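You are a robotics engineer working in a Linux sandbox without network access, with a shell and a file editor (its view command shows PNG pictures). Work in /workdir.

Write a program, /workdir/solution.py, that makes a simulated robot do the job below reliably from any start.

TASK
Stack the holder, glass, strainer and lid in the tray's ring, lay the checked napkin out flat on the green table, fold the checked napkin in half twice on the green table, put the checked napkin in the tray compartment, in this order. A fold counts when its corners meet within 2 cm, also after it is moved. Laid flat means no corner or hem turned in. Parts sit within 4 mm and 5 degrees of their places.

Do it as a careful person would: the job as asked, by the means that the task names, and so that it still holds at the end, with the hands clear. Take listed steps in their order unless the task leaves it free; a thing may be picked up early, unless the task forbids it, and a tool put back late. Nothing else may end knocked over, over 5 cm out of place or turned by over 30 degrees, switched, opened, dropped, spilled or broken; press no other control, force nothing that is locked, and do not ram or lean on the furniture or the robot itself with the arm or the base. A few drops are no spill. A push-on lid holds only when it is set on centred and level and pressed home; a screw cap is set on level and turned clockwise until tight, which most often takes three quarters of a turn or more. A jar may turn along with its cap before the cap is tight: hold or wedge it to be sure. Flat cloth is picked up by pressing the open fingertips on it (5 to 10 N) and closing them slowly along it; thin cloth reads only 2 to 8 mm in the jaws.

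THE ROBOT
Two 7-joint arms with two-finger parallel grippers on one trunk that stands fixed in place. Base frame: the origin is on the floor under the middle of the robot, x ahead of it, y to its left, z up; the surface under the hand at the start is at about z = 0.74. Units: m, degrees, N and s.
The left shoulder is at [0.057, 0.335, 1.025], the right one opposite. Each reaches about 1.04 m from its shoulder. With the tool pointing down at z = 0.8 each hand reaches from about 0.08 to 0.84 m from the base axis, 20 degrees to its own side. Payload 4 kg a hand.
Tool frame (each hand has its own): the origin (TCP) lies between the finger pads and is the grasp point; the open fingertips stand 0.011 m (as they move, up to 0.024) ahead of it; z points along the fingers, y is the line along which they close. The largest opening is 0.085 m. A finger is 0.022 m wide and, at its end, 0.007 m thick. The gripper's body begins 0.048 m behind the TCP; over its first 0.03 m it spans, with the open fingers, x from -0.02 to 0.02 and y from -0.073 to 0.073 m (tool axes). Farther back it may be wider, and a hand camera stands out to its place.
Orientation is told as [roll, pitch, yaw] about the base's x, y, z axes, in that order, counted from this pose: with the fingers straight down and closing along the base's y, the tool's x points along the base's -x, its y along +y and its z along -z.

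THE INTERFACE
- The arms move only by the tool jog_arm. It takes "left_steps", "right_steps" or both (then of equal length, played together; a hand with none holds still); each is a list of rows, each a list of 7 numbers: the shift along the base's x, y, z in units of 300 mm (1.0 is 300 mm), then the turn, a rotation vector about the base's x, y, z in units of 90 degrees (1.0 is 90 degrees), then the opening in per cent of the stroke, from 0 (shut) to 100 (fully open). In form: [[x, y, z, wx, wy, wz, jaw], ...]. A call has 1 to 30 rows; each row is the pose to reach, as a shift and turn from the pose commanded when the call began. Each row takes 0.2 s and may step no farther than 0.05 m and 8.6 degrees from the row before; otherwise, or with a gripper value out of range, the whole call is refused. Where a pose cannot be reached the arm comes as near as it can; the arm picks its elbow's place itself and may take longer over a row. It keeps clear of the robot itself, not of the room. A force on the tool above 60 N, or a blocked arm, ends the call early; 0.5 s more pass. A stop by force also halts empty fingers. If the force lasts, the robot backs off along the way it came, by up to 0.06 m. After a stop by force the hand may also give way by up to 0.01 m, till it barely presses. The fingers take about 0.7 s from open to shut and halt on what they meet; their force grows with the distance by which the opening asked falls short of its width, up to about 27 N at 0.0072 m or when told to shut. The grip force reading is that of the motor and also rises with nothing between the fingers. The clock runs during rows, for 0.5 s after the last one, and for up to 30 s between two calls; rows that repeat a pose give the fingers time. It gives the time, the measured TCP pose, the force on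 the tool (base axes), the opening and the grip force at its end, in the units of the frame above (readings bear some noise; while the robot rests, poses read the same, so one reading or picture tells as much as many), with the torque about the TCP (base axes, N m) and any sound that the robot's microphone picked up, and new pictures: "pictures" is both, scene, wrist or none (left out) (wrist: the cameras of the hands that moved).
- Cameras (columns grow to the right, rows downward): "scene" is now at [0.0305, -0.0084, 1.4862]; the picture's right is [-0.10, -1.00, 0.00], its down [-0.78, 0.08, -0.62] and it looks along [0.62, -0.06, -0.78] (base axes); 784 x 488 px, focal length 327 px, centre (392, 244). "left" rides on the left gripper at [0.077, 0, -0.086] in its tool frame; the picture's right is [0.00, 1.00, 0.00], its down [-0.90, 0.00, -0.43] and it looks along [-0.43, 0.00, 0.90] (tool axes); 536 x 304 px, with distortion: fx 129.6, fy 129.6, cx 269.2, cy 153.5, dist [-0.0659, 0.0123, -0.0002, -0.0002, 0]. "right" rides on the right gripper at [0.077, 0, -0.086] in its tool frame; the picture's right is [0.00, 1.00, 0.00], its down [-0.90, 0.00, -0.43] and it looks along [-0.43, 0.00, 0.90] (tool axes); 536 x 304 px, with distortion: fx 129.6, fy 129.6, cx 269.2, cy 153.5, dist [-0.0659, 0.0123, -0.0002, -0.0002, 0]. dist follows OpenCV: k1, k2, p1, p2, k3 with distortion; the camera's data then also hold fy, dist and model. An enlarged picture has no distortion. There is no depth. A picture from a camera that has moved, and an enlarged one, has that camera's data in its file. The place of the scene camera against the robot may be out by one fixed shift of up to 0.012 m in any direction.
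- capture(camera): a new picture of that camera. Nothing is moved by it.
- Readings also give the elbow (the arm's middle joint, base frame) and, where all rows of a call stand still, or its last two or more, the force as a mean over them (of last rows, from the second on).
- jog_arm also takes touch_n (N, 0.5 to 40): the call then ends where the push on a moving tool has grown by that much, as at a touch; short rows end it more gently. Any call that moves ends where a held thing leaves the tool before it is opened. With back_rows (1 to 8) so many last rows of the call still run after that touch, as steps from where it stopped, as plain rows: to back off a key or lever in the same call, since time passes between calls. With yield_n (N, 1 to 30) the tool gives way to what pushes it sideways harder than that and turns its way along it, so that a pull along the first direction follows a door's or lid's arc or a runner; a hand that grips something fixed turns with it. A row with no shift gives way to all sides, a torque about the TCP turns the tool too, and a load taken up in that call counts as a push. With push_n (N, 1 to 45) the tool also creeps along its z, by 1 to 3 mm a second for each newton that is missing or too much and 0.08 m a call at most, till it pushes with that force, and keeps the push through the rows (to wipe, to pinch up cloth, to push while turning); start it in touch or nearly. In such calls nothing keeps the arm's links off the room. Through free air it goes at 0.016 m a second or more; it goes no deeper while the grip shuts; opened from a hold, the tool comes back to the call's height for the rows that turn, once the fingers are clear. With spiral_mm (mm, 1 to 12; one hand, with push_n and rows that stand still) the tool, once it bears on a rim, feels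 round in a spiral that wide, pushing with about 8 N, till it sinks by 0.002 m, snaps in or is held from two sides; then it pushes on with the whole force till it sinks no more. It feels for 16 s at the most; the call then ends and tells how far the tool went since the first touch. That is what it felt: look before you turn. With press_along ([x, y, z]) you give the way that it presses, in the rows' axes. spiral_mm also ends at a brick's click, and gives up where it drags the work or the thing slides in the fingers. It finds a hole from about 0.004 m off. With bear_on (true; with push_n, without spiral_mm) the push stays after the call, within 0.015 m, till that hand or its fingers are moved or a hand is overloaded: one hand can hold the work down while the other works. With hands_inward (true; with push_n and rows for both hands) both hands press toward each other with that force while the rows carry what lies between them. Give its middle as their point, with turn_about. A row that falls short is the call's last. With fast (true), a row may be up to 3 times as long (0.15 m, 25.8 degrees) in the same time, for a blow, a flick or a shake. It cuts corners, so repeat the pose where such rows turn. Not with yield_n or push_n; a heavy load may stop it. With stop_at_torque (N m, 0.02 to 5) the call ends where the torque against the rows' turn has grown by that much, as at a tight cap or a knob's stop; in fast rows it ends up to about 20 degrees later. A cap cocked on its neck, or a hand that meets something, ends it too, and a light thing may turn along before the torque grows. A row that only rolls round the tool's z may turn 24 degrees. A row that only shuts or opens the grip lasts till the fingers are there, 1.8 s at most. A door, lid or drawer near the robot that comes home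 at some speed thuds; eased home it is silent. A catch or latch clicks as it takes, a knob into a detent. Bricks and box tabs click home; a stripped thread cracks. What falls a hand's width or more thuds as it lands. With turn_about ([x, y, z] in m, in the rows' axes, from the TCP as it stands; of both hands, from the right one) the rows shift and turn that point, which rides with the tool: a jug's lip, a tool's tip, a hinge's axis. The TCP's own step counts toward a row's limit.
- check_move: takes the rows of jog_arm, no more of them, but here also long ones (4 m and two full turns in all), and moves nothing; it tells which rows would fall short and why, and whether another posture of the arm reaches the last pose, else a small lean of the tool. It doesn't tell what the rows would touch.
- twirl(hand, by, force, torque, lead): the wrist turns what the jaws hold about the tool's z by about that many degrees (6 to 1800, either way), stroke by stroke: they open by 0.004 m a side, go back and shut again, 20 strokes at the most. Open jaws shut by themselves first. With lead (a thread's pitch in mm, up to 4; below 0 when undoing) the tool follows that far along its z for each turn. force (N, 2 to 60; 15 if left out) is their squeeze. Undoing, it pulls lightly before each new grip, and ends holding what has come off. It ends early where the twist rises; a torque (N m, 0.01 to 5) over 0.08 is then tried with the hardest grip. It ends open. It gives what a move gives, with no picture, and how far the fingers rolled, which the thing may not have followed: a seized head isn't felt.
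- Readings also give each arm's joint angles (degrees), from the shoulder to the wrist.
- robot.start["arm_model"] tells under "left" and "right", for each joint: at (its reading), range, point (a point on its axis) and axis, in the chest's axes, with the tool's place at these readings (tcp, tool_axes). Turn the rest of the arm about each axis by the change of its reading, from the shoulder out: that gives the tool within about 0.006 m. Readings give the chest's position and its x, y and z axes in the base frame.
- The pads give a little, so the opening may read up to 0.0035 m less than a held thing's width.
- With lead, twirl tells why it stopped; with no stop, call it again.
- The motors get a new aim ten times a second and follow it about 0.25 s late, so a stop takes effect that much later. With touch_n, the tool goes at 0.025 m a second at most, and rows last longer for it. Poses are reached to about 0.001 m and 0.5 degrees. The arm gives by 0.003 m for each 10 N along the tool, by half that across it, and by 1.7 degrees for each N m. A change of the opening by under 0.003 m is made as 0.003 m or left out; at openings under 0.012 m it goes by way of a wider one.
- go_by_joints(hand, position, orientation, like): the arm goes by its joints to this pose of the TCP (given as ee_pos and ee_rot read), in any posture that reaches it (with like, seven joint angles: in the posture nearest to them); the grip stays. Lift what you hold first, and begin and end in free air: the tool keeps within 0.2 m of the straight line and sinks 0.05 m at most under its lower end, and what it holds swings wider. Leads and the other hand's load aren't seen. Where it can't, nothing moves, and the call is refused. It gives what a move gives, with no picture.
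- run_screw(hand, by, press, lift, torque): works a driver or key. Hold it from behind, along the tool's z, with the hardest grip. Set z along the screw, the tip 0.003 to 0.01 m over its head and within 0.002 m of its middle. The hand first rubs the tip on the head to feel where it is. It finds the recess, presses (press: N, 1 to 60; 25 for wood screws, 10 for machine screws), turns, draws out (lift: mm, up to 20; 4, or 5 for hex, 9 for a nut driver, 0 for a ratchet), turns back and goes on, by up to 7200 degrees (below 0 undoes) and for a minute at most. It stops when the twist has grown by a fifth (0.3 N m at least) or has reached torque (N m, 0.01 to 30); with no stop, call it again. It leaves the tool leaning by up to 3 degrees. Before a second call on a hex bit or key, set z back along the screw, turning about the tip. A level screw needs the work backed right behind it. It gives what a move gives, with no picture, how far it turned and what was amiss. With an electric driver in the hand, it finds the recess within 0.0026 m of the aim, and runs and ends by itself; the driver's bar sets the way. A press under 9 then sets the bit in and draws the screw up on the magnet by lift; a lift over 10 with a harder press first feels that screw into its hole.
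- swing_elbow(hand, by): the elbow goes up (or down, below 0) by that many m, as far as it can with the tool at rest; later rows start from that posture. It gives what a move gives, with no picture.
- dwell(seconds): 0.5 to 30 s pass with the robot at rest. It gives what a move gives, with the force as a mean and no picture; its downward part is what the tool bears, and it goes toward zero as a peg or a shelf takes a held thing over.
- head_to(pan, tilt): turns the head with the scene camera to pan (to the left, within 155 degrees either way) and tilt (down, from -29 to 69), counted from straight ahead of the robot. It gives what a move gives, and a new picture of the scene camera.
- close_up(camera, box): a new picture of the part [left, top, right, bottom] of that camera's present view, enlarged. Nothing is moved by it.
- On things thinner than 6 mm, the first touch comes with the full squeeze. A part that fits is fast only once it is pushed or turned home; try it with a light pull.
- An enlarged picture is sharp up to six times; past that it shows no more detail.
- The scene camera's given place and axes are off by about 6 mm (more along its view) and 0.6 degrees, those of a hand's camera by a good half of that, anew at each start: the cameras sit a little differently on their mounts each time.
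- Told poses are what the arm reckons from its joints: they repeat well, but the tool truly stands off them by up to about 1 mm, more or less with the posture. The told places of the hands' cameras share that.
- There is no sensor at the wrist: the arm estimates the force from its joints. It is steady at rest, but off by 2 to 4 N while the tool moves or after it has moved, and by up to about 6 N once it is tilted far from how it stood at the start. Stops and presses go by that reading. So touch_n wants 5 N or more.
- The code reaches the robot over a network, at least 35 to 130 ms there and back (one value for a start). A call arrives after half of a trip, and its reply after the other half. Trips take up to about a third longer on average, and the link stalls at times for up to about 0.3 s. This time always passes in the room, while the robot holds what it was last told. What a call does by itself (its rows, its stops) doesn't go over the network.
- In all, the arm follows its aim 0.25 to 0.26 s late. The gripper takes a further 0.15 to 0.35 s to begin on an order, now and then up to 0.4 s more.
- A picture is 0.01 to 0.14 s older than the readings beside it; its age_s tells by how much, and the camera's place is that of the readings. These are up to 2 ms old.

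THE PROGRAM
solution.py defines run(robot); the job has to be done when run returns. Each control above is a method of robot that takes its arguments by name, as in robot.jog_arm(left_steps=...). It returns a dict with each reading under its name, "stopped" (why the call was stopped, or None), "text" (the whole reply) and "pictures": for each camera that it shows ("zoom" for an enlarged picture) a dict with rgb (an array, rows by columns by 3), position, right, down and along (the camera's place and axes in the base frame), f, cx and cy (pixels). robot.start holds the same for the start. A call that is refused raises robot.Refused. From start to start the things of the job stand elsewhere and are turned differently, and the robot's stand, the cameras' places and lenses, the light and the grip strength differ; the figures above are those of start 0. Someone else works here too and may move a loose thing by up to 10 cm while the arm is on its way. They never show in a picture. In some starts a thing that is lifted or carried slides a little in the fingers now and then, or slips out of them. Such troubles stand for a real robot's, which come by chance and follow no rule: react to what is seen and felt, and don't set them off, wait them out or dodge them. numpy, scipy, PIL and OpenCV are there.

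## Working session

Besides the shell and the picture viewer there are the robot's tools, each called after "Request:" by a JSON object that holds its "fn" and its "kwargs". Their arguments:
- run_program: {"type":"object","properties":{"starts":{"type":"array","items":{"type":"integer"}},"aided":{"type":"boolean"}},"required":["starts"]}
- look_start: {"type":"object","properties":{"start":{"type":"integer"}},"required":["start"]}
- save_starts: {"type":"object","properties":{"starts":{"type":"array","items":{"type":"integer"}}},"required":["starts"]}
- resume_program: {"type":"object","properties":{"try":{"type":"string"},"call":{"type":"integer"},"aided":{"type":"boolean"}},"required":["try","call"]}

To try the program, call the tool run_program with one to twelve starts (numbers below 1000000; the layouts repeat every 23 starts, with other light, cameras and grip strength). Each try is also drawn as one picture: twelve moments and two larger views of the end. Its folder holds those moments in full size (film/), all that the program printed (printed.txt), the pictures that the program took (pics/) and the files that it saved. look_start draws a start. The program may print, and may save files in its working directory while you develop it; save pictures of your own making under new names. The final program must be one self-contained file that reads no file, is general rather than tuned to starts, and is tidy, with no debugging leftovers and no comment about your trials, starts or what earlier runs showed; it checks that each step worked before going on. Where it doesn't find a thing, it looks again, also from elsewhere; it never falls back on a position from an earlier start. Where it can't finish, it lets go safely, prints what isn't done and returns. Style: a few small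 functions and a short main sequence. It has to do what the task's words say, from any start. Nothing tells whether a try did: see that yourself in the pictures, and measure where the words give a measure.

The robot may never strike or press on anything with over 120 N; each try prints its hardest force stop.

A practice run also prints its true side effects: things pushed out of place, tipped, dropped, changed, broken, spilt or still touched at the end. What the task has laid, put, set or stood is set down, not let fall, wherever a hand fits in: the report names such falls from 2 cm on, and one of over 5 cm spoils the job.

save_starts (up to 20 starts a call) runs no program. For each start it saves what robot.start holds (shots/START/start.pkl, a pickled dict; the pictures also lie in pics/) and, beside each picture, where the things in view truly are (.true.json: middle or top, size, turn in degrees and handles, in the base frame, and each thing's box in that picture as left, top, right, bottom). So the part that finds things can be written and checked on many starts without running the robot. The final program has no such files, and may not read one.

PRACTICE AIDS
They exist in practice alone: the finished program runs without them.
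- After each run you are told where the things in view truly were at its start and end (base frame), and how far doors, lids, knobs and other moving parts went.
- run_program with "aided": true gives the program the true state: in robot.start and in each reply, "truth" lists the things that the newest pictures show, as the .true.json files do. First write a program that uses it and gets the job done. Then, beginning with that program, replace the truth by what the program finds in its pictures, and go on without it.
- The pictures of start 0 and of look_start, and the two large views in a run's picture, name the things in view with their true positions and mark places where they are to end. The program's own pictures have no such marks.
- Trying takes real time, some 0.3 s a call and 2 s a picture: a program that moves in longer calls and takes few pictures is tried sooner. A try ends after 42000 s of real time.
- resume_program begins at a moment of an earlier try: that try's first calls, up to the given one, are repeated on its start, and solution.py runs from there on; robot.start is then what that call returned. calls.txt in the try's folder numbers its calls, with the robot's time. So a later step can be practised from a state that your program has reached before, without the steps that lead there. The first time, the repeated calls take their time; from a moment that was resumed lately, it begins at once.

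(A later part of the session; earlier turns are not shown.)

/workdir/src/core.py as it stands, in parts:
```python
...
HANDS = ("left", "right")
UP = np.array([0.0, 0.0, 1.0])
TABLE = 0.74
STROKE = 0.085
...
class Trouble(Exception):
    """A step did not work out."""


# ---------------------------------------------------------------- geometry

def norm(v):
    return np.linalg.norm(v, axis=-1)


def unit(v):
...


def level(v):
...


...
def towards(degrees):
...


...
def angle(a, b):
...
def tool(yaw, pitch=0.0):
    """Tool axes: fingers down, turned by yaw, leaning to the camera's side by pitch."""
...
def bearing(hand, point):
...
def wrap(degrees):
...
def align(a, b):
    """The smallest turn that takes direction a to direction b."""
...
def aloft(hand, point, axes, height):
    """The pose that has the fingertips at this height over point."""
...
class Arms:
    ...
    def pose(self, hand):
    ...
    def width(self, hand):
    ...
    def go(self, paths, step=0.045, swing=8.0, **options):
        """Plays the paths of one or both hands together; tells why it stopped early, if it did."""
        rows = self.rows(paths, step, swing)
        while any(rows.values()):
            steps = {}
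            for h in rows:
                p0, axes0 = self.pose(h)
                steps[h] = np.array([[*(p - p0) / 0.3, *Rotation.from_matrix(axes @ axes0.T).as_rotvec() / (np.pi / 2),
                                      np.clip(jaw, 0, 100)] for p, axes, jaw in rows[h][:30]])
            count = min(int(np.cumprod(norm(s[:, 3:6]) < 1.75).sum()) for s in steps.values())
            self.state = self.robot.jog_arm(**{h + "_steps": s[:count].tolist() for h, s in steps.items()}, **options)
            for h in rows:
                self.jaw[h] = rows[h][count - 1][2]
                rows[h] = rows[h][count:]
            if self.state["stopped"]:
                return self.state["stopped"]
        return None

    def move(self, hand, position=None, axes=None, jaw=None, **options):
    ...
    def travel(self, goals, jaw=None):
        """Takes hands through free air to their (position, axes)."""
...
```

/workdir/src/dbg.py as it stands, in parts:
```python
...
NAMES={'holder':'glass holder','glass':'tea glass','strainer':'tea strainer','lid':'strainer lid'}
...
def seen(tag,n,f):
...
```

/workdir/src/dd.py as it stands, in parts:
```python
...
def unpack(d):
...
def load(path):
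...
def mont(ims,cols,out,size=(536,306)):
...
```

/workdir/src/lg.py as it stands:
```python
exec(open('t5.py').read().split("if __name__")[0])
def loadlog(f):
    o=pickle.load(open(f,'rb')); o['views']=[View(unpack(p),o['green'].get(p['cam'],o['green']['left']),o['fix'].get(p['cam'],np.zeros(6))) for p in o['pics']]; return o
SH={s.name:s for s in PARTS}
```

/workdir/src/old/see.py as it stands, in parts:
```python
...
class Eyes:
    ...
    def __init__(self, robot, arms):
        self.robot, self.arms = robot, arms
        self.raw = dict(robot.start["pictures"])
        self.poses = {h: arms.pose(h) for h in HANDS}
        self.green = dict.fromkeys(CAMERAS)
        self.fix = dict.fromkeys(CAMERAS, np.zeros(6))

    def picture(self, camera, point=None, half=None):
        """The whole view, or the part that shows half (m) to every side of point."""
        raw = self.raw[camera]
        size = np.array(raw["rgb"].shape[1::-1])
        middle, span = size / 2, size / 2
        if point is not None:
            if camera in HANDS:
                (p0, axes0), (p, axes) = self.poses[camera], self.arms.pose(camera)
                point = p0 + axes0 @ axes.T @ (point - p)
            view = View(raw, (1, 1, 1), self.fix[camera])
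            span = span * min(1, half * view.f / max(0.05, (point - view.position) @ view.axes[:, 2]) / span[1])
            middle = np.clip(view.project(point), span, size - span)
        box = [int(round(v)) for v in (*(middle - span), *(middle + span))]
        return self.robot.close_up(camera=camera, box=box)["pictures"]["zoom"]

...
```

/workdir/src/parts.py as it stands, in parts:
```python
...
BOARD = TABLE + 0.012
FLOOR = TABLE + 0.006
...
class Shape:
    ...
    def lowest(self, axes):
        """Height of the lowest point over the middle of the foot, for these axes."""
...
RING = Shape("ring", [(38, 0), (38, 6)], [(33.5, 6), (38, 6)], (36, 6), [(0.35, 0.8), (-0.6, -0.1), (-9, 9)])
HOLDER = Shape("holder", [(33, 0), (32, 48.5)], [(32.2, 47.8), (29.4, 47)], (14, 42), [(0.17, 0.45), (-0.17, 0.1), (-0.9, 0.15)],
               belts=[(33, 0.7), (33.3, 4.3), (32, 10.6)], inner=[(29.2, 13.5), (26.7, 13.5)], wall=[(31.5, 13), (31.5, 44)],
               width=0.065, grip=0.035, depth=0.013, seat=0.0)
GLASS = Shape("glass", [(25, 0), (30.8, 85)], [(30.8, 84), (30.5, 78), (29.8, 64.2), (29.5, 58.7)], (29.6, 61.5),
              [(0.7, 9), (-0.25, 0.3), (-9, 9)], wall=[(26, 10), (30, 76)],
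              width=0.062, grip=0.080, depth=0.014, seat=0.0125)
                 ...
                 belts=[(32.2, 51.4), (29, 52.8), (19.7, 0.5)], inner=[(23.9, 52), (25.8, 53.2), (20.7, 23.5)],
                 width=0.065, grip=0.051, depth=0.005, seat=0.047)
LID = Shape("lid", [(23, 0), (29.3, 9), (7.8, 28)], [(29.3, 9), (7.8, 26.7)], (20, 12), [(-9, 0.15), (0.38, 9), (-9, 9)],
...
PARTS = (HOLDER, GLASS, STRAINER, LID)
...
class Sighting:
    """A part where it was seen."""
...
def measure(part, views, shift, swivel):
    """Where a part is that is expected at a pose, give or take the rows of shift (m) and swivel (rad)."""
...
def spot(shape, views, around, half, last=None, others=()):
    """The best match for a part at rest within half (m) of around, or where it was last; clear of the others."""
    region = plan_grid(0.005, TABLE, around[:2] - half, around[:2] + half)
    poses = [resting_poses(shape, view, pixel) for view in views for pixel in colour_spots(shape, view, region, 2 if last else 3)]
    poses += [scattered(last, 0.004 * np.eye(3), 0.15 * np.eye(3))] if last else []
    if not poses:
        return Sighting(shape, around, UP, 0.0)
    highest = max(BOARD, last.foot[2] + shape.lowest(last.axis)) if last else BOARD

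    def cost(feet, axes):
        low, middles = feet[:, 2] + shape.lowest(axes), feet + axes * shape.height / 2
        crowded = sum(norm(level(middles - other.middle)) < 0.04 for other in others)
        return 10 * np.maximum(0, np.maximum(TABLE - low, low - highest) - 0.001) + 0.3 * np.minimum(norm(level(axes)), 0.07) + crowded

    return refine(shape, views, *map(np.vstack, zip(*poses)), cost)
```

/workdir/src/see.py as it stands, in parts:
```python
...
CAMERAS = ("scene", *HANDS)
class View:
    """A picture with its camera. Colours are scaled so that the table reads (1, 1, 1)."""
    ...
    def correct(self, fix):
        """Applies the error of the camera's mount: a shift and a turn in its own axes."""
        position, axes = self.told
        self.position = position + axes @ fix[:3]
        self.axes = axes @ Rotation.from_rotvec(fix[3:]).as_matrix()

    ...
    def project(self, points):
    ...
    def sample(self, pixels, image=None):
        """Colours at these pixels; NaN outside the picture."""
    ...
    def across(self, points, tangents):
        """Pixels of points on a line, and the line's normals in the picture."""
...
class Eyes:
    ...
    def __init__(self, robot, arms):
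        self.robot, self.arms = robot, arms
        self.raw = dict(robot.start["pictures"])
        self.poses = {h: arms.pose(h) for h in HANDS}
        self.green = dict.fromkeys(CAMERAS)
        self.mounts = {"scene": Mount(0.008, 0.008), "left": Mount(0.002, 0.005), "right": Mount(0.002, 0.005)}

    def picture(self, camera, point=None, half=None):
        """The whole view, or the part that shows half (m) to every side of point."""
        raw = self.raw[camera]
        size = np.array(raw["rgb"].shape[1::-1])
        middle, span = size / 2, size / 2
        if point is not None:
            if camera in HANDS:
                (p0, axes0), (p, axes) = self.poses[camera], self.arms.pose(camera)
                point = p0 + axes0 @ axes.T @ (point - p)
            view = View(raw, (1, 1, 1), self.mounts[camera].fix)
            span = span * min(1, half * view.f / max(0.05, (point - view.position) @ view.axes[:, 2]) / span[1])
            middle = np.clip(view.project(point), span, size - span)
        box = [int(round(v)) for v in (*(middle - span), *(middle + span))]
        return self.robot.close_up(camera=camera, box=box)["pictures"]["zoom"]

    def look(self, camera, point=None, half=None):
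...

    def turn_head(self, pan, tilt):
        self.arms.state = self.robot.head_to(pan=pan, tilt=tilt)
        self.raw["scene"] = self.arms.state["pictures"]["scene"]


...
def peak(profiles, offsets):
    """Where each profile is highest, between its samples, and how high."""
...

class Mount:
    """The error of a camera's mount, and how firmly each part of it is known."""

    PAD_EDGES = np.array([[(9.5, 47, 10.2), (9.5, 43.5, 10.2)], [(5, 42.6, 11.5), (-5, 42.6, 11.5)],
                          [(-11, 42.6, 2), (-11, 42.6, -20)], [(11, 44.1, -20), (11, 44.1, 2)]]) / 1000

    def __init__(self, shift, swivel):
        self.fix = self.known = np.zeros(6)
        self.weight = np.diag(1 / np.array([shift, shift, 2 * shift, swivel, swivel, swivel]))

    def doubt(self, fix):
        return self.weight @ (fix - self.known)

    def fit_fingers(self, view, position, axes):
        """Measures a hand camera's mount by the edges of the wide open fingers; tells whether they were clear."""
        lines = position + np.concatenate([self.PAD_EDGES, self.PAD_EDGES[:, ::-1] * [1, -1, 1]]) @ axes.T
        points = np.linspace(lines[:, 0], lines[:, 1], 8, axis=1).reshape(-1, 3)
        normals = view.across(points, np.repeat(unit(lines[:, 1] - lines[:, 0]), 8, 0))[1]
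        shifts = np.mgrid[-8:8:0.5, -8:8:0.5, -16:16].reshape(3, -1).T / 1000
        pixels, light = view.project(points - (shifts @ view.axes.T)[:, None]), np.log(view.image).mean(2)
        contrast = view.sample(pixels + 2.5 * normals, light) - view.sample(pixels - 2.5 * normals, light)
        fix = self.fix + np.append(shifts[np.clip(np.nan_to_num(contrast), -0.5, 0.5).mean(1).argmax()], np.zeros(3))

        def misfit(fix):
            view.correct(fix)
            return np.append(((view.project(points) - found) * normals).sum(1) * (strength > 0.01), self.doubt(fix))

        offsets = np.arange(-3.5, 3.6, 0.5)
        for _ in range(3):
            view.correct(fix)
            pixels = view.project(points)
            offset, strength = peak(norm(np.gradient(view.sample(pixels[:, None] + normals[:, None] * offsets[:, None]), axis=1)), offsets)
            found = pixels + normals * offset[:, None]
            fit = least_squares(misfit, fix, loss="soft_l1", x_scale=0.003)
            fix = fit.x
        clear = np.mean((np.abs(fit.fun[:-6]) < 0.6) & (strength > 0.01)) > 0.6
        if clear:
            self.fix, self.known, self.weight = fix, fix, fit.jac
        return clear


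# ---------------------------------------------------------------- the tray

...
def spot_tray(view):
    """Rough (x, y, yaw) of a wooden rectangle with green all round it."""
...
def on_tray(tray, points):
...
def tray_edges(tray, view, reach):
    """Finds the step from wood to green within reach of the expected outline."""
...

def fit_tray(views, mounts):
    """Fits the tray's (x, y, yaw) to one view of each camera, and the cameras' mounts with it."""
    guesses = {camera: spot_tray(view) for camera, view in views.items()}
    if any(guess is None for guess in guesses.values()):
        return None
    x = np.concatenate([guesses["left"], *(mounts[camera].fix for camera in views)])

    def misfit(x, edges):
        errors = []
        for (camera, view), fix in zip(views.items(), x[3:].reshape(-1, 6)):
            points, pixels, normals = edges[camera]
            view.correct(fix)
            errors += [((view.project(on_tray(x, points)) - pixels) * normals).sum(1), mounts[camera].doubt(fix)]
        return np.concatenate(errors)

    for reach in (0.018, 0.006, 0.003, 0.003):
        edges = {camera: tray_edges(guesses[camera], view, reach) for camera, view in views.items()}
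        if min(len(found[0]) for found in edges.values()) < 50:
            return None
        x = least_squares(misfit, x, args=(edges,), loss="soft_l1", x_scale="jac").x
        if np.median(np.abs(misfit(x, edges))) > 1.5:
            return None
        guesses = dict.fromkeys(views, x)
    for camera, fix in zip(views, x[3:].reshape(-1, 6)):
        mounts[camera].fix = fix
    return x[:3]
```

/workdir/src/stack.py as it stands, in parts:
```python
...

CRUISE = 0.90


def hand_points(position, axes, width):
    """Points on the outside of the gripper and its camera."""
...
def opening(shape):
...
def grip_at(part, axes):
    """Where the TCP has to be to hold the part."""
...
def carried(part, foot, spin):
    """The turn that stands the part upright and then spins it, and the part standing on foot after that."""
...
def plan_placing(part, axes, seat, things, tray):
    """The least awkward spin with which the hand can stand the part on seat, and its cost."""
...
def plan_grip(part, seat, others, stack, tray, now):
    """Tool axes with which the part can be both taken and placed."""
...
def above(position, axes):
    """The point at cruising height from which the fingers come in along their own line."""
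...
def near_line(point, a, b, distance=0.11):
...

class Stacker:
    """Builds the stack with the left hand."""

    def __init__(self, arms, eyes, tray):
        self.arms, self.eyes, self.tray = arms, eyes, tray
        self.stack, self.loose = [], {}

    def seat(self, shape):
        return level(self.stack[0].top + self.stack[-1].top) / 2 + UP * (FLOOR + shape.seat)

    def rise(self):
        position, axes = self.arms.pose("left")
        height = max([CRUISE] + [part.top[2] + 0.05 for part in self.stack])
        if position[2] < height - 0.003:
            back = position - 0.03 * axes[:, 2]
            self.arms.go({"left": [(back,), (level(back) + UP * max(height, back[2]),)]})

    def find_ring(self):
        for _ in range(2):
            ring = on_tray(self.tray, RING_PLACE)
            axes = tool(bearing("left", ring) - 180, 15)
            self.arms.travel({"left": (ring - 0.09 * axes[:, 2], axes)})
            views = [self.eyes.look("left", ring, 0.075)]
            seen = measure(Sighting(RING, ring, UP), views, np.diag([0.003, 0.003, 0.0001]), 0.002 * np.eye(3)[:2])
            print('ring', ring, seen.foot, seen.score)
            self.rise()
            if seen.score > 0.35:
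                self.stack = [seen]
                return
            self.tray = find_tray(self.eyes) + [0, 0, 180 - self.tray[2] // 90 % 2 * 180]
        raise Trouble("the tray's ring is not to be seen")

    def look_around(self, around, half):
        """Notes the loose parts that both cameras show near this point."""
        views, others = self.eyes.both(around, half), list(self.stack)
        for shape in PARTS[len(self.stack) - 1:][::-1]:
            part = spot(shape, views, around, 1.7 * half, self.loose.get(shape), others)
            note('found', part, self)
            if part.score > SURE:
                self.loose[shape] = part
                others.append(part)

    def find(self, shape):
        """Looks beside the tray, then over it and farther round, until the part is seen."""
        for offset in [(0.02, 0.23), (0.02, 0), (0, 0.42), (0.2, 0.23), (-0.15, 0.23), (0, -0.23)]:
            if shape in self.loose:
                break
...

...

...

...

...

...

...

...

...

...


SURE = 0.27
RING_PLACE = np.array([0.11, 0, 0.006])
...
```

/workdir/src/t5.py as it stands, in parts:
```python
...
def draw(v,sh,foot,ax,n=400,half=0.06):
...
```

```bash
cd /workdir/src; grep -h -o "stopped in row [0-9]* ([a-z]* hand): .\{0,160\}" /workdir/runs/0*/printed.txt | sed -E 's/[0-9.]+/N/g' | sort | uniq -c | sort -rn | head; grep -h -i "left the\|leaves" /workdir/runs/03*/printed.txt | cut -c1-330 | head -5; grep -h -A1 "^spiral" /workdir/runs/031*/printed.txt | cut -c1-500; python3 - <<'E'
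import pickle,glob
for s in range(23):
    o=pickle.load(open(glob.glob(f'/workdir/shots/{s}/start.pkl')[0],'rb')); print(s,o['left_ee_pos'],o['left_joint angles'][6],o['right_ee_pos'],o['right_joint angles'][6],o['head pan, tilt'])
E
```

```text
     25 stopped in row N (left hand): the force on the tool changed by as much as was asked; the commanded pose now lies on the row's line, as far along as the tool got
      4 stopped in row N (left hand): the held thing left the tool; the commanded pose is now the measured one
      3 stopped in row N (right hand): the force on the tool changed by as much as was asked; the commanded pose now lies on the row's line, as far along as the tool got
      2 stopped in row N (left hand): it sank and bears again, or is held from two sides; the commanded pose is now the measured one
lifted t=114.9 left p=[0.4999, 0.2489, 0.924] r=[0.3, 15.1, 137.2] F=[2.6, 1.7, -1.0] w=0.0124 g=2.3 stopped in row 3 (left hand): the held thing left the tool; the commanded pose is now the measured one
   ! stopped in row 3 (left hand): the held thing left the tool; the commanded pose is now the measured one
lifted t=135.6 left p=[0.6863, 0.1928, 0.8232] r=[0.9, 16.8, 148.1] F=[-0.3, 0.1, -0.2] w=0.054 g=0.1 stopped in row 1 (left hand): the held thing left the tool; the commanded pose is now the measured one
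   ! stopped in row 1 (left hand): the held thing left the tool; the commanded pose is now the measured one
spiral t=92.5 left p=[0.6887, 0.1923, 0.7844] r=[-0.6, 14.8, 117.4] F=[5.6, 1.7, 4.0] w=0.0637 g=21.7 
   short of home [ 0.0018 -0.0055 -0.0053] 0853
--
spiral t=167.1 left p=[0.688, 0.1962, 0.7821] r=[0.3, 14.8, 159.9] F=[0.1, -1.1, 0.7] w=0.0645 g=21.0 stopped in row 3 (left hand): it sank and bears again, or is held from two sides; the commanded pose is now the measured one
   short of home [ 0.002  -0.0001  0.0004]  1.4371]
0 [0.4189, 0.64, 1.0474] -132.2 [0.483, -0.2495, 1.0295] 140.1 [-5.6, 51.4]
1 [0.4882, 0.3761, 1.012] -160.3 [0.4585, -0.0348, 0.9782] 136.1 [7.0, 54.3]
2 [0.4752, 0.263, 1.0327] 148.6 [0.4997, -0.2139, 1.0021] 139.6 [-3.2, 48.2]
3 [0.496, 0.3477, 1.0392] -152.7 [0.441, -0.1305, 1.0564] 139.5 [0.9, 50.8]
4 [0.4722, 0.2687, 1.0057] 147.0 [0.5128, -0.1807, 0.9879] 142.1 [-1.3, 49.1]
5 [0.4833, 0.3999, 1.0262] -140.9 [0.441, -0.1303, 1.0606] 140.9 [3.8, 51.4]
6 [0.3669, 0.691, 1.0226] -129.2 [0.43, -0.1626, 1.0719] 143.2 [0.2, 48.5]
7 [0.4458, 0.3118, 1.0763] 143.9 [0.3761, -0.0152, 1.0756] 135.2 [9.3, 51.7]
8 [0.4942, 0.3869, 1.0149] -152.2 [0.4579, -0.0479, 0.9981] 136.0 [13.3, 54.6]
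9 [0.4916, 0.2314, 1.0055] 154.4 [0.5139, -0.1782, 1.0018] 141.5 [1.6, 50.2]
10 [0.4552, 0.2979, 1.0527] 148.5 [0.5078, -0.1926, 1.0044] 141.3 [-0.2, 46.2]
11 [0.4973, 0.2186, 1.0392] 144.9 [0.5179, -0.1655, 0.9932] 141.1 [-4.3, 49.9]
12 [0.5235, 0.3449, 1.0046] -157.1 [0.5258, -0.1353, 1.0123] 142.2 [3.0, 49.2]
13 [0.4851, 0.3973, 1.0667] -160.7 [0.4573, -0.0458, 1.0082] 139.9 [6.2, 48.4]
14 [0.5104, 0.1863, 1.0365] 147.8 [0.4364, -0.1429, 1.0533] 141.6 [-1.3, 47.7]
15 [0.5023, 0.2067, 0.9962] 145.9 [0.5208, -0.1551, 1.0347] 143.6 [-2.2, 50.1]
16 [0.5064, 0.3762, 1.0663] -153.9 [0.4564, -0.061, 1.005] 137.2 [10.3, 53.3]
17 [0.5555, 0.2906, 0.9864] 141.5 [0.4956, -0.2231, 1.0245] 138.8 [-3.0, 48.7]
18 [0.4852, 0.2441, 1.0744] 160.1 [0.5023, -0.2086, 1.0323] 139.2 [-3.8, 51.3]
19 [0.5263, 0.2819, 1.0374] 146.7 [0.5293, -0.1235, 0.9842] 141.1 [-1.5, 58.2]
20 [0.4862, 0.2427, 1.0495] 161.8 [0.5089, -0.1907, 1.05] 143.3 [-1.7, 50.0]
21 [0.4949, 0.2242, 1.055] 156.6 [0.448, -0.1032, 1.0581] 141.1 [1.3, 50.5]
22 [0.5615, 0.2793, 0.9764] 162.2 [0.5185, -0.162, 1.0098] 143.1 [-4.3, 51.0]
```

```bash
cd /workdir/src; python3 - <<'E'
s=open('core.py').read()
s=s.replace('''    """A step did not work out."""
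''','''    """A step did not work out."""


class Slipped(Trouble):
    """What a hand held has left it."""
''')
s=s.replace('''            if self.state["stopped"]:
                return self.state["stopped"]
''','''            if "left the tool" in (self.state["stopped"] or ""):
                raise Slipped("what the hand held has slipped out")
            if self.state["stopped"]:
                return self.state["stopped"]
''')
open('core.py','w').write(s)

s=open('see.py').read()
a=s.index('class Mount:'); b=s.index('# ---------------------------------------------------------------- the tray')
s=s[:a]+'''PAD_EDGES = np.array([[(9.5, 47, 10.2), (9.5, 43.5, 10.2)], [(5, 42.6, 11.5), (-5, 42.6, 11.5)],
                      [(-11, 42.6, 2), (-11, 42.6, -20)], [(11, 44.1, -20), (11, 44.1, 2)]]) / 1000


def fit_fingers(view, position, axes):
    """The error of a hand camera's mount, by the edges of the wide open fingers; None if they are not clear."""
    lines = position + np.concatenate([PAD_EDGES, PAD_EDGES[:, ::-1] * [1, -1, 1]]) @ axes.T
    points = np.linspace(lines[:, 0], lines[:, 1], 8, axis=1).reshape(-1, 3)
    normals = view.across(points, np.repeat(unit(lines[:, 1] - lines[:, 0]), 8, 0))[1]
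    shifts = np.mgrid[-9:9:0.5, -9:9:0.5, -18:18].reshape(3, -1).T / 1000
    pixels, light = view.project(points - (shifts @ view.axes.T)[:, None]), np.log(view.image).mean(2)
    contrast = np.nan_to_num(view.sample(pixels + 2.5 * normals, light) - view.sample(pixels - 2.5 * normals, light))
    fix = np.append(shifts[np.clip(contrast, -0.5, 0.5).mean(1).argmax()], np.zeros(3))

    def misfit(fix):
        view.correct(fix)
        errors = ((view.project(points) - found) * normals).sum(1) * (strength > 0.01)
        return np.append(errors, fix / [0.002, 0.002, 0.004, 0.005, 0.005, 0.005])

    offsets = np.arange(-3.5, 3.6, 0.5)
    for _ in range(3):
        view.correct(fix)
        pixels = view.project(points)
        colours = view.sample(pixels[:, None] + normals[:, None] * offsets[:, None])
        offset, strength = peak(norm(np.gradient(colours, axis=1)), offsets)
        found = pixels + normals * offset[:, None]
        fix = least_squares(misfit, fix, loss="soft_l1", x_scale=0.003).x
    return fix if np.mean((np.abs(misfit(fix)[:-6]) < 0.6) & (strength > 0.01)) > 0.6 else None


'''+s[b:]
s=s.replace('''        self.mounts = {"scene": Mount(0.008, 0.008), "left": Mount(0.002, 0.005), "right": Mount(0.002, 0.005)}
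''','''        self.fix = dict.fromkeys(CAMERAS, np.zeros(6))
''').replace('self.mounts[camera].fix','self.fix[camera]')
s=s.replace('''    def turn_head(self''','''    def calibrate(self, hand):
        """Measures how a hand's camera sits on its mount; tells whether that worked."""
        position, axes = self.arms.pose(hand)
        fix = fit_fingers(View(self.picture(hand, position, 0.036), (128, 128, 128)), position, axes)
        if fix is not None:
            self.fix[hand] = fix
        return fix is not None

    def shift_scene(self, shift):
        """Corrects the scene camera's place by a shift in the base frame."""
        self.fix["scene"] = self.fix["scene"] + np.append(shift @ View(self.raw["scene"], (1, 1, 1)).axes, np.zeros(3))

    def turn_head(self''')
s=s.replace('''        position, axes = self.told
''','''        position, axes = self.told
        self.fix = fix
''')
a=s.index('def fit_tray')
s=s[:a]+'''def fit_tray(view, known=None):
    """The tray's (x, y, yaw) and the error of the camera's mount; None if the tray is not clear.

    With a known tray the mount is fitted to the tray's outline, otherwise the tray itself.
    """
    guess = spot_tray(view)
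    if guess is None:
        return None
    start = np.append(guess if known is None else known, view.fix)
    slack = np.array([0.05, 0.05, 10, 0, 0, 0, 0, 0, 0] if known is None else [0, 0, 0, 0.008, 0.008, 0.016, 0.008, 0.008, 0.008])
    guess[2] = start[2] + wrap(2 * (guess[2] - start[2])) / 2

    def misfit(change):
        x = start + slack * change
        view.correct(x[3:])
        return np.append(((view.project(on_tray(x, points)) - pixels) * normals).sum(1), change)

    change = np.zeros(9)
    for reach in (0.018, 0.006, 0.003, 0.003):
        points, pixels, normals = tray_edges(guess, view, reach)
        if len(points) < 50:
            return None
        change = least_squares(misfit, change, loss="soft_l1").x
        errors, guess = np.abs(misfit(change)), start + slack * change
    return (guess[:3], guess[3:]) if np.median(errors) < 1.0 and np.abs(change).max() < 4 else None


def parked(tray):
    """Where the hands wait, out of the scene camera's way to the right of the tray."""
    return {"left": (np.array([tray[0] - 0.1, max(0.1, tray[1]), 0.96]), tool(-255)),
            "right": (np.array([tray[0] - 0.085, tray[1] - 0.54, 0.96]), tool(-255))}


def measure_tray(arms, eyes):
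    """Calibrates the hands' cameras, measures the tray with one of them and calibrates the scene camera by it."""
    rough = spot_tray(eyes.look("scene"))
    if rough is None:
        return None
    middle = on_tray(rough, np.zeros(3))
    scene = eyes.look("scene", middle, 0.22)
    yaw = -90 if arms.state["left_joint angles"][6] < 0 else -270
    arms.travel({**parked(rough), "left": aloft("left", middle + 0.03 * towards(yaw), tool(yaw), 0.93)}, jaw=100)
    close = all(eyes.calibrate(hand) for hand in HANDS) and fit_tray(eyes.look("left", middle, 0.2))
    both = close and fit_tray(scene, close[0])
    if not both:
        return None
    tray, eyes.fix["scene"] = both
    return tray


def survey(arms, eyes):
    """Gives the tray's (x, y, yaw), looking again with the hands aside and the head turned if need be."""
    for pan in (0, 25, -25, 0):
        tray = measure_tray(arms, eyes)
        if tray is not None:
            return tray
        arms.travel({"left": (np.array([0.42, 0.55, 1.0]), tool(-270 + 6 * pan * (pan > 0))),
                     "right": (np.array([0.42, -0.55, 1.0]), tool(-255))})
        eyes.turn_head(pan, 50)
    raise Trouble("the tray is not to be seen")
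'''
s=s.replace('tool(-270 + 6 * pan * (pan > 0))','tool(-90 if pan else -270)')
open('see.py','w').write(s)

s=open('parts.py').read()
s=s.replace('grip=0.051, depth=0.005','grip=0.051, depth=0.009')
s=s.replace('''    highest = max(BOARD''','''    others = [other for other in others if not last or norm(level(other.middle - last.middle)) > 0.04]
    highest = max(BOARD''')
open('parts.py','w').write(s)

s=open('stack.py').read()
a=s.index('class Stacker:')
s=s[:a].replace('CRUISE = 0.90\n','CRUISE = 0.90\nRING_PLACE = np.array([0.11, 0, 0.006])\nLIKELY, SURE = 0.2, 0.26\n')+'''class Stacker:
    """Builds the stack with the left hand."""

    def __init__(self, arms, eyes, tray):
        self.arms, self.eyes, self.tray = arms, eyes, tray
        self.stack, self.loose = [], {}

    def seat(self, shape):
        return level(self.stack[-1].top) + UP * (FLOOR + shape.seat)

    def rise(self):
        position, axes = self.arms.pose("left")
        height = max([CRUISE] + [part.top[2] + 0.05 for part in self.stack])
        if position[2] < height - 0.003:
            back = position - 0.03 * axes[:, 2]
            self.arms.go({"left": [(back,), (level(back) + UP * max(height, back[2]),)]})

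    def find_ring(self):
        """Looks closely at either end of the tray for the ring, which is the bottom of the stack."""
        for end in (0, 180, 0):
            tray = self.tray + [0, 0, end]
            place = on_tray(tray, RING_PLACE)
            axes = tool(bearing("left", place) - 180, 15)
            self.rise()
            self.arms.travel({"left": (place - 0.09 * axes[:, 2], axes)})
            views = [self.eyes.look("left", place, 0.075)]
            ring = measure(Sighting(RING, place, UP), views, np.diag([0.003, 0.003, 0.0001]), 0.002 * np.eye(3)[:2])
            if ring.score > 0.45:
                self.eyes.shift_scene(level(ring.foot - place))
                self.tray, self.stack = tray + level(ring.foot - place), [ring]
                return
        raise Trouble("the tray's ring is not to be seen")

    def others(self, shape):
        return [part for other, part in self.loose.items() if other is not shape] + self.stack

    def look_around(self, around, half):
        """Notes the loose parts that show near this point and are not known yet."""
        views = self.eyes.both(around, half)
        for shape in PARTS[len(self.stack) - 1:][::-1]:
            if shape not in self.loose:
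                part = spot(shape, views, around, 1.7 * half, None, self.others(shape))
                if part.score > (LIKELY if shape is GLASS else SURE):
                    self.loose[shape] = part

    def find(self, shape):
        """Looks beside the tray, then farther round and over it, until the part is seen."""
        for offset in [(0.02, 0.23), (0, 0.4), (0.18, 0.23), (-0.12, 0.23), (0.02, 0), (0, -0.23)]:
            if shape in self.loose:
                break
            around = np.array([self.tray[0] + offset[0], self.tray[1] + offset[1], TABLE + 0.04])
            self.rise()
            self.arms.travel({"left": aloft("left", around + 0.03 * towards(-270), tool(-270), 0.96)})
            self.look_around(around, 0.17)
        if shape not in self.loose:
            raise Trouble(f"the {shape.name} is not to be seen")
        return self.loose[shape]

    def approach(self, shape):
        """Brings the open fingers right over the part, looking until it is where it was thought to be."""
        checked = False
        for _ in range(12):
            part = self.find(shape)
            here, now = self.arms.pose("left")
            axes = plan_grip(part, self.seat(shape), self.others(shape), self.stack, self.tray, now)
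            position = grip_at(part, axes)
            ready = position - axes[:, 2] * (shape.height - shape.grip + shape.depth + 0.022)
            change = np.degrees(Rotation.from_matrix(axes @ now.T).magnitude())
            if checked and norm(here - ready) < 0.008 and change < 6:
                return part, ready, position, axes
            if norm(np.cross(here - ready, axes[:, 2])) > 0.03 or change > 25:
                self.rise()
                ready = above(position, axes)
            self.arms.travel({"left": (ready, axes)}, jaw=100 * opening(shape) / STROKE)
            self.loose[shape] = spot(shape, self.eyes.both(part.middle), part.middle, 0.06, part, self.stack)
            checked = self.loose[shape].score > SURE
            if not checked:
                self.loose.clear()
        raise Trouble(f"the {shape.name} does not stay where it is seen")

    def holds(self, shape):
        return abs(self.arms.width("left") - shape.width + 0.0007) < 0.003

    def pick(self, shape):
        """Takes the part; gives it as it was seen, or None after a miss."""
        part, ready, position, axes = self.approach(shape)
        self.arms.move("left", ready, axes)
        if not self.arms.move("left", position, axes, touch_n=8):
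            self.arms.move("left", jaw=0)
            if self.holds(shape):
                return part
        self.release(shape)
        return None

    def place(self, part):
        """Carries the held part to the stack and stands it on its seat; if that fails, back to where it was."""
        arms, shape, seat = self.arms, part.shape, self.seat(part.shape)
        position, axes = arms.pose("left")
        over = level(seat) + UP * (self.stack[-1].top[2] + 0.018)
        tops = [other.top[2] + 0.02 for other in self.others(shape) if near_line(other.middle, part.foot, over)]
        height = max([over[2], part.foot[2] + 0.035, *tops])
        spin = plan_placing(part, axes, seat, self.stack, self.tray)[1]
        if spin is None:
            return
        rotation, placed = carried(part, over, spin)
        lifted = position + UP * (height - part.foot[2] - shape.lowest(part.axis))
        goal = over + rotation @ (position - part.foot)
        arms.move("left", lifted)
        arms.travel({"left": (goal + UP * (height - over[2]), rotation @ axes)})
        if height > over[2] + 0.004:
            arms.move("left", goal, rotation @ axes)
        if not any(self.line_up(placed) and self.lower(placed) for _ in range(3)):
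            arms.move("left", goal + UP * (height - over[2]))
            arms.travel({"left": (lifted, axes)})
            arms.move("left", position - 0.01 * UP, step=0.004, touch_n=6)

    def line_up(self, placed):
        """Looks how the part sits in the fingers and brings it upright to where it should be; tells if that worked."""
        shape, over = placed.shape, placed.foot
        for doubt in (1, 1, 2, 1):
            if self.arms.width("left") < shape.width - 0.012:
                raise Slipped(f"the {shape.name} has slipped out")
            position, axes = self.arms.pose("left")
            shift = doubt * np.array([0.006 * axes[:, 0], 0.0015 * axes[:, 1], 0.006 * axes[:, 2]])
            swivel = doubt * np.array([0.03 * axes[:, 0], 0.17 * axes[:, 1]])
            part = measure(placed, self.eyes.both(placed.middle), shift, swivel)
            if part.score > 0.23:
                rotation = align(part.axis, UP) if angle(part.axis, UP) > 2 else np.eye(3)
                pivot = part.foot + part.axis * shape.height * 0.75
                self.arms.move("left", over + UP * shape.height * 0.75 + rotation @ (position - pivot), rotation @ axes)
                if norm(level(part.foot - over)) < 0.003 and angle(part.axis, UP) < 3:
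                    return True
        return False

    def lower(self, part):
        """Lowers the part until it touches, feeling for the ring if need be; tells whether it got home."""
        position = self.arms.pose("left")[0]
        home = position + UP * (FLOOR + part.shape.seat - part.foot[2])
        self.arms.move("left", position - 0.008 * UP)
        self.arms.move("left", home - 0.008 * UP, step=0.003, touch_n=6)
        if part.shape is HOLDER and 0.004 < self.arms.pose("left")[0][2] - home[2] < 0.012:
            self.arms.go({"left": [()] * 3}, push_n=8, press_along=[0, 0, -1], spiral_mm=3)
        if self.arms.pose("left")[0][2] - home[2] < 0.0045:
            return True
        self.arms.move("left", position)
        return False

    def release(self, shape):
        self.arms.move("left", jaw=100 * min(STROKE, shape.width + 0.018) / STROKE)
        position, axes = self.arms.pose("left")
        self.arms.move("left", position - axes[:, 2] * (shape.height - shape.grip + shape.depth + 0.045))

    def seated(self, shape):
        """Looks for the part that was let go, and counts it to the stack if it sits right."""
        meant = Sighting(shape, self.seat(shape), UP)
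        self.loose.pop(shape, None)
        below = level(self.arms.pose("left")[0]) + UP * (TABLE + 0.04)
        if norm(level(below - meant.foot)) < 0.1:
            part = measure(meant, self.eyes.both(meant.middle), 0.003 * np.eye(3), 0.07 * np.eye(3)[:2])
            aside, high = norm(level(part.top - meant.top)), abs(part.middle[2] - meant.middle[2])
            if part.score > 0.33 and aside < 0.003 and high < 0.003 and angle(part.axis, UP) < 6.5:
                self.stack.append(Sighting(shape, part.top - UP * shape.height, UP, part.score, part.handle))
                return True
            if part.score > 0.33:
                self.loose[shape] = part
                return False
        self.rise()
        self.look_around(below, 0.14)
        return False

    def add(self, shape):
        for _ in range(6):
            try:
                part = self.pick(shape)
                if part is None:
                    continue
                self.place(part)
            except Slipped:
                pass
            self.release(shape)
            if self.seated(shape):
                return
        raise Trouble(f"the {shape.name} is not on the stack")

    def build(self):
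        self.find_ring()
        for shape in PARTS:
            self.add(shape)
        self.rise()
'''
open('stack.py','w').write(s)
E
cat > /tmp/c13.py <<'E'
__name__='x'; exec(open('lg.py').read())
CZ={'holder':0.0285,'glass':0.0425,'strainer':0.031,'lid':0.0145}
for s in (69,62,48):
    o=loadlog(f'/workdir/runs/031_start{s}/log.pkl'); T=o['truth0']['tea tray']['centre']
    V=lambda i,f=np.zeros(6):View(unpack(o['pics'][i]),o['green'][o['pics'][i]['cam']],f)
    v=V(6); n=o['notes'][0]
    v0=View(unpack(o['pics'][n['n']-1]),(1,1,1)); P,A=n['pose']; A6=v.axes@v0.axes.T@A; P6=v.position+v.axes@v0.axes.T@(P-v0.position)
    fl=fit_fingers(v,P6,A6); tray,_=fit_tray(V(3,fl)); tray,fs=fit_tray(V(1),tray); print(s,tray,fl*1000,fs*1000)
    vs=[V(7,fs),V(8,fl)]; around=on_tray(tray,np.array([0.02,0.23,0.04])); others=[]
    for sh in PARTS[::-1]:
        t=time.time(); p=spot(sh,vs,around,0.29,None,others); others.append(p); tr=o['truth0'][NAMES[sh.name]]
        print('  ',sh.name,((p.foot+p.axis*CZ[sh.name]+(0.013*p.handle if p.handle is not None else 0)-tr['centre'])*1000).round(1),round(angle(p.axis,UP)),tr['tilt'],round(p.score,2),round(time.time()-t,1),'else',round(spot(sh,vs,around,0.29,None,[p]).score,2))
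    for n in o['notes']:
        if n['tag']=='approach' and n['name']=='glass':
            vs=[V(n['n']-2,fs),V(n['n']-1,fl)]; last=Sighting(GLASS,n['foot'],n['axis']); p=spot(GLASS,vs,last.middle,0.06,last); print('   approach glass',((p.middle-n['truth']['centre'])*1000).round(1),round(angle(p.axis,UP)),round(p.score,2))
            if s==62: ims=[draw(v,GLASS,p.foot,p.axis,600,0.07) for v in vs]
mont(ims,2,'/tmp/a.png',(600,600))
E
python3 - < /tmp/c13.py
```

```text
69 [ 0.5807 -0.0033 -0.1555] [-1.5464  2.7454 -1.431  -0.4073  1.6235 -2.5929] [-8.5424  0.4247 -2.171   8.4176 -1.5407  2.0523]
   lid [ 0.5  1.6 -0.2] 29 28 0.43 0.5 else 0.43
   strainer [0.3 1.5 0.3] 0 0 0.43 0.8 else 0.18
   glass [1.  1.1 1. ] 0 0 0.44 0.6 else 0.19
   holder [-1.6  0.5  2.5] 21 19 0.42 1.5 else 0.25
   approach glass [0.8 0.6 1.2] 1 0.53
   approach glass [0.8 0.  1.3] 2 0.49
62 [ 0.5791  0.1953 -0.0221] [ 1.5272  1.9443 -6.072  -0.6368 -0.4848 -0.7397] [ 2.0814 -6.2267 -3.7432 -2.2129  7.459  -1.3719]
   lid [-1.3  0.7  0.2] 0 0 0.53 0.5 else 0.53
   strainer [-0.7  0.7  0. ] 0 0 0.44 1.0 else 0.2
   glass [-1.8  1.8 -0.2] 88 87 0.23 0.9 else 0.16
   holder [-3.  -1.3  3.1] 17 16 0.4 1.6 else 0.25
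   approach glass [-1.6  1.9  0.8] 88 0.44
   approach glass [-1.7  1.9  0.7] 88 0.38
48 [ 0.6312  0.0463 -0.0508] [-6.3345 -0.4712  2.9487  2.2088 -1.9306 -0.6998] [ -5.1431   1.3822 -15.326    5.3826   2.2165   2.6012]
   lid [1.1 1.3 0.2] 29 29 0.39 0.6 else 0.39
   strainer [0.8 1.3 0.1] 0 0 0.41 1.2 else 0.19
   glass [0.1 1.2 1. ] 0 0 0.45 0.7 else 0.17
   holder [0.3 1.3 0.1] 0 0 0.39 1.7 else 0.34
   approach glass [0.7 0.9 0.6] 1 0.58
   approach glass [0.6 0.5 0.9] 1 0.55
```

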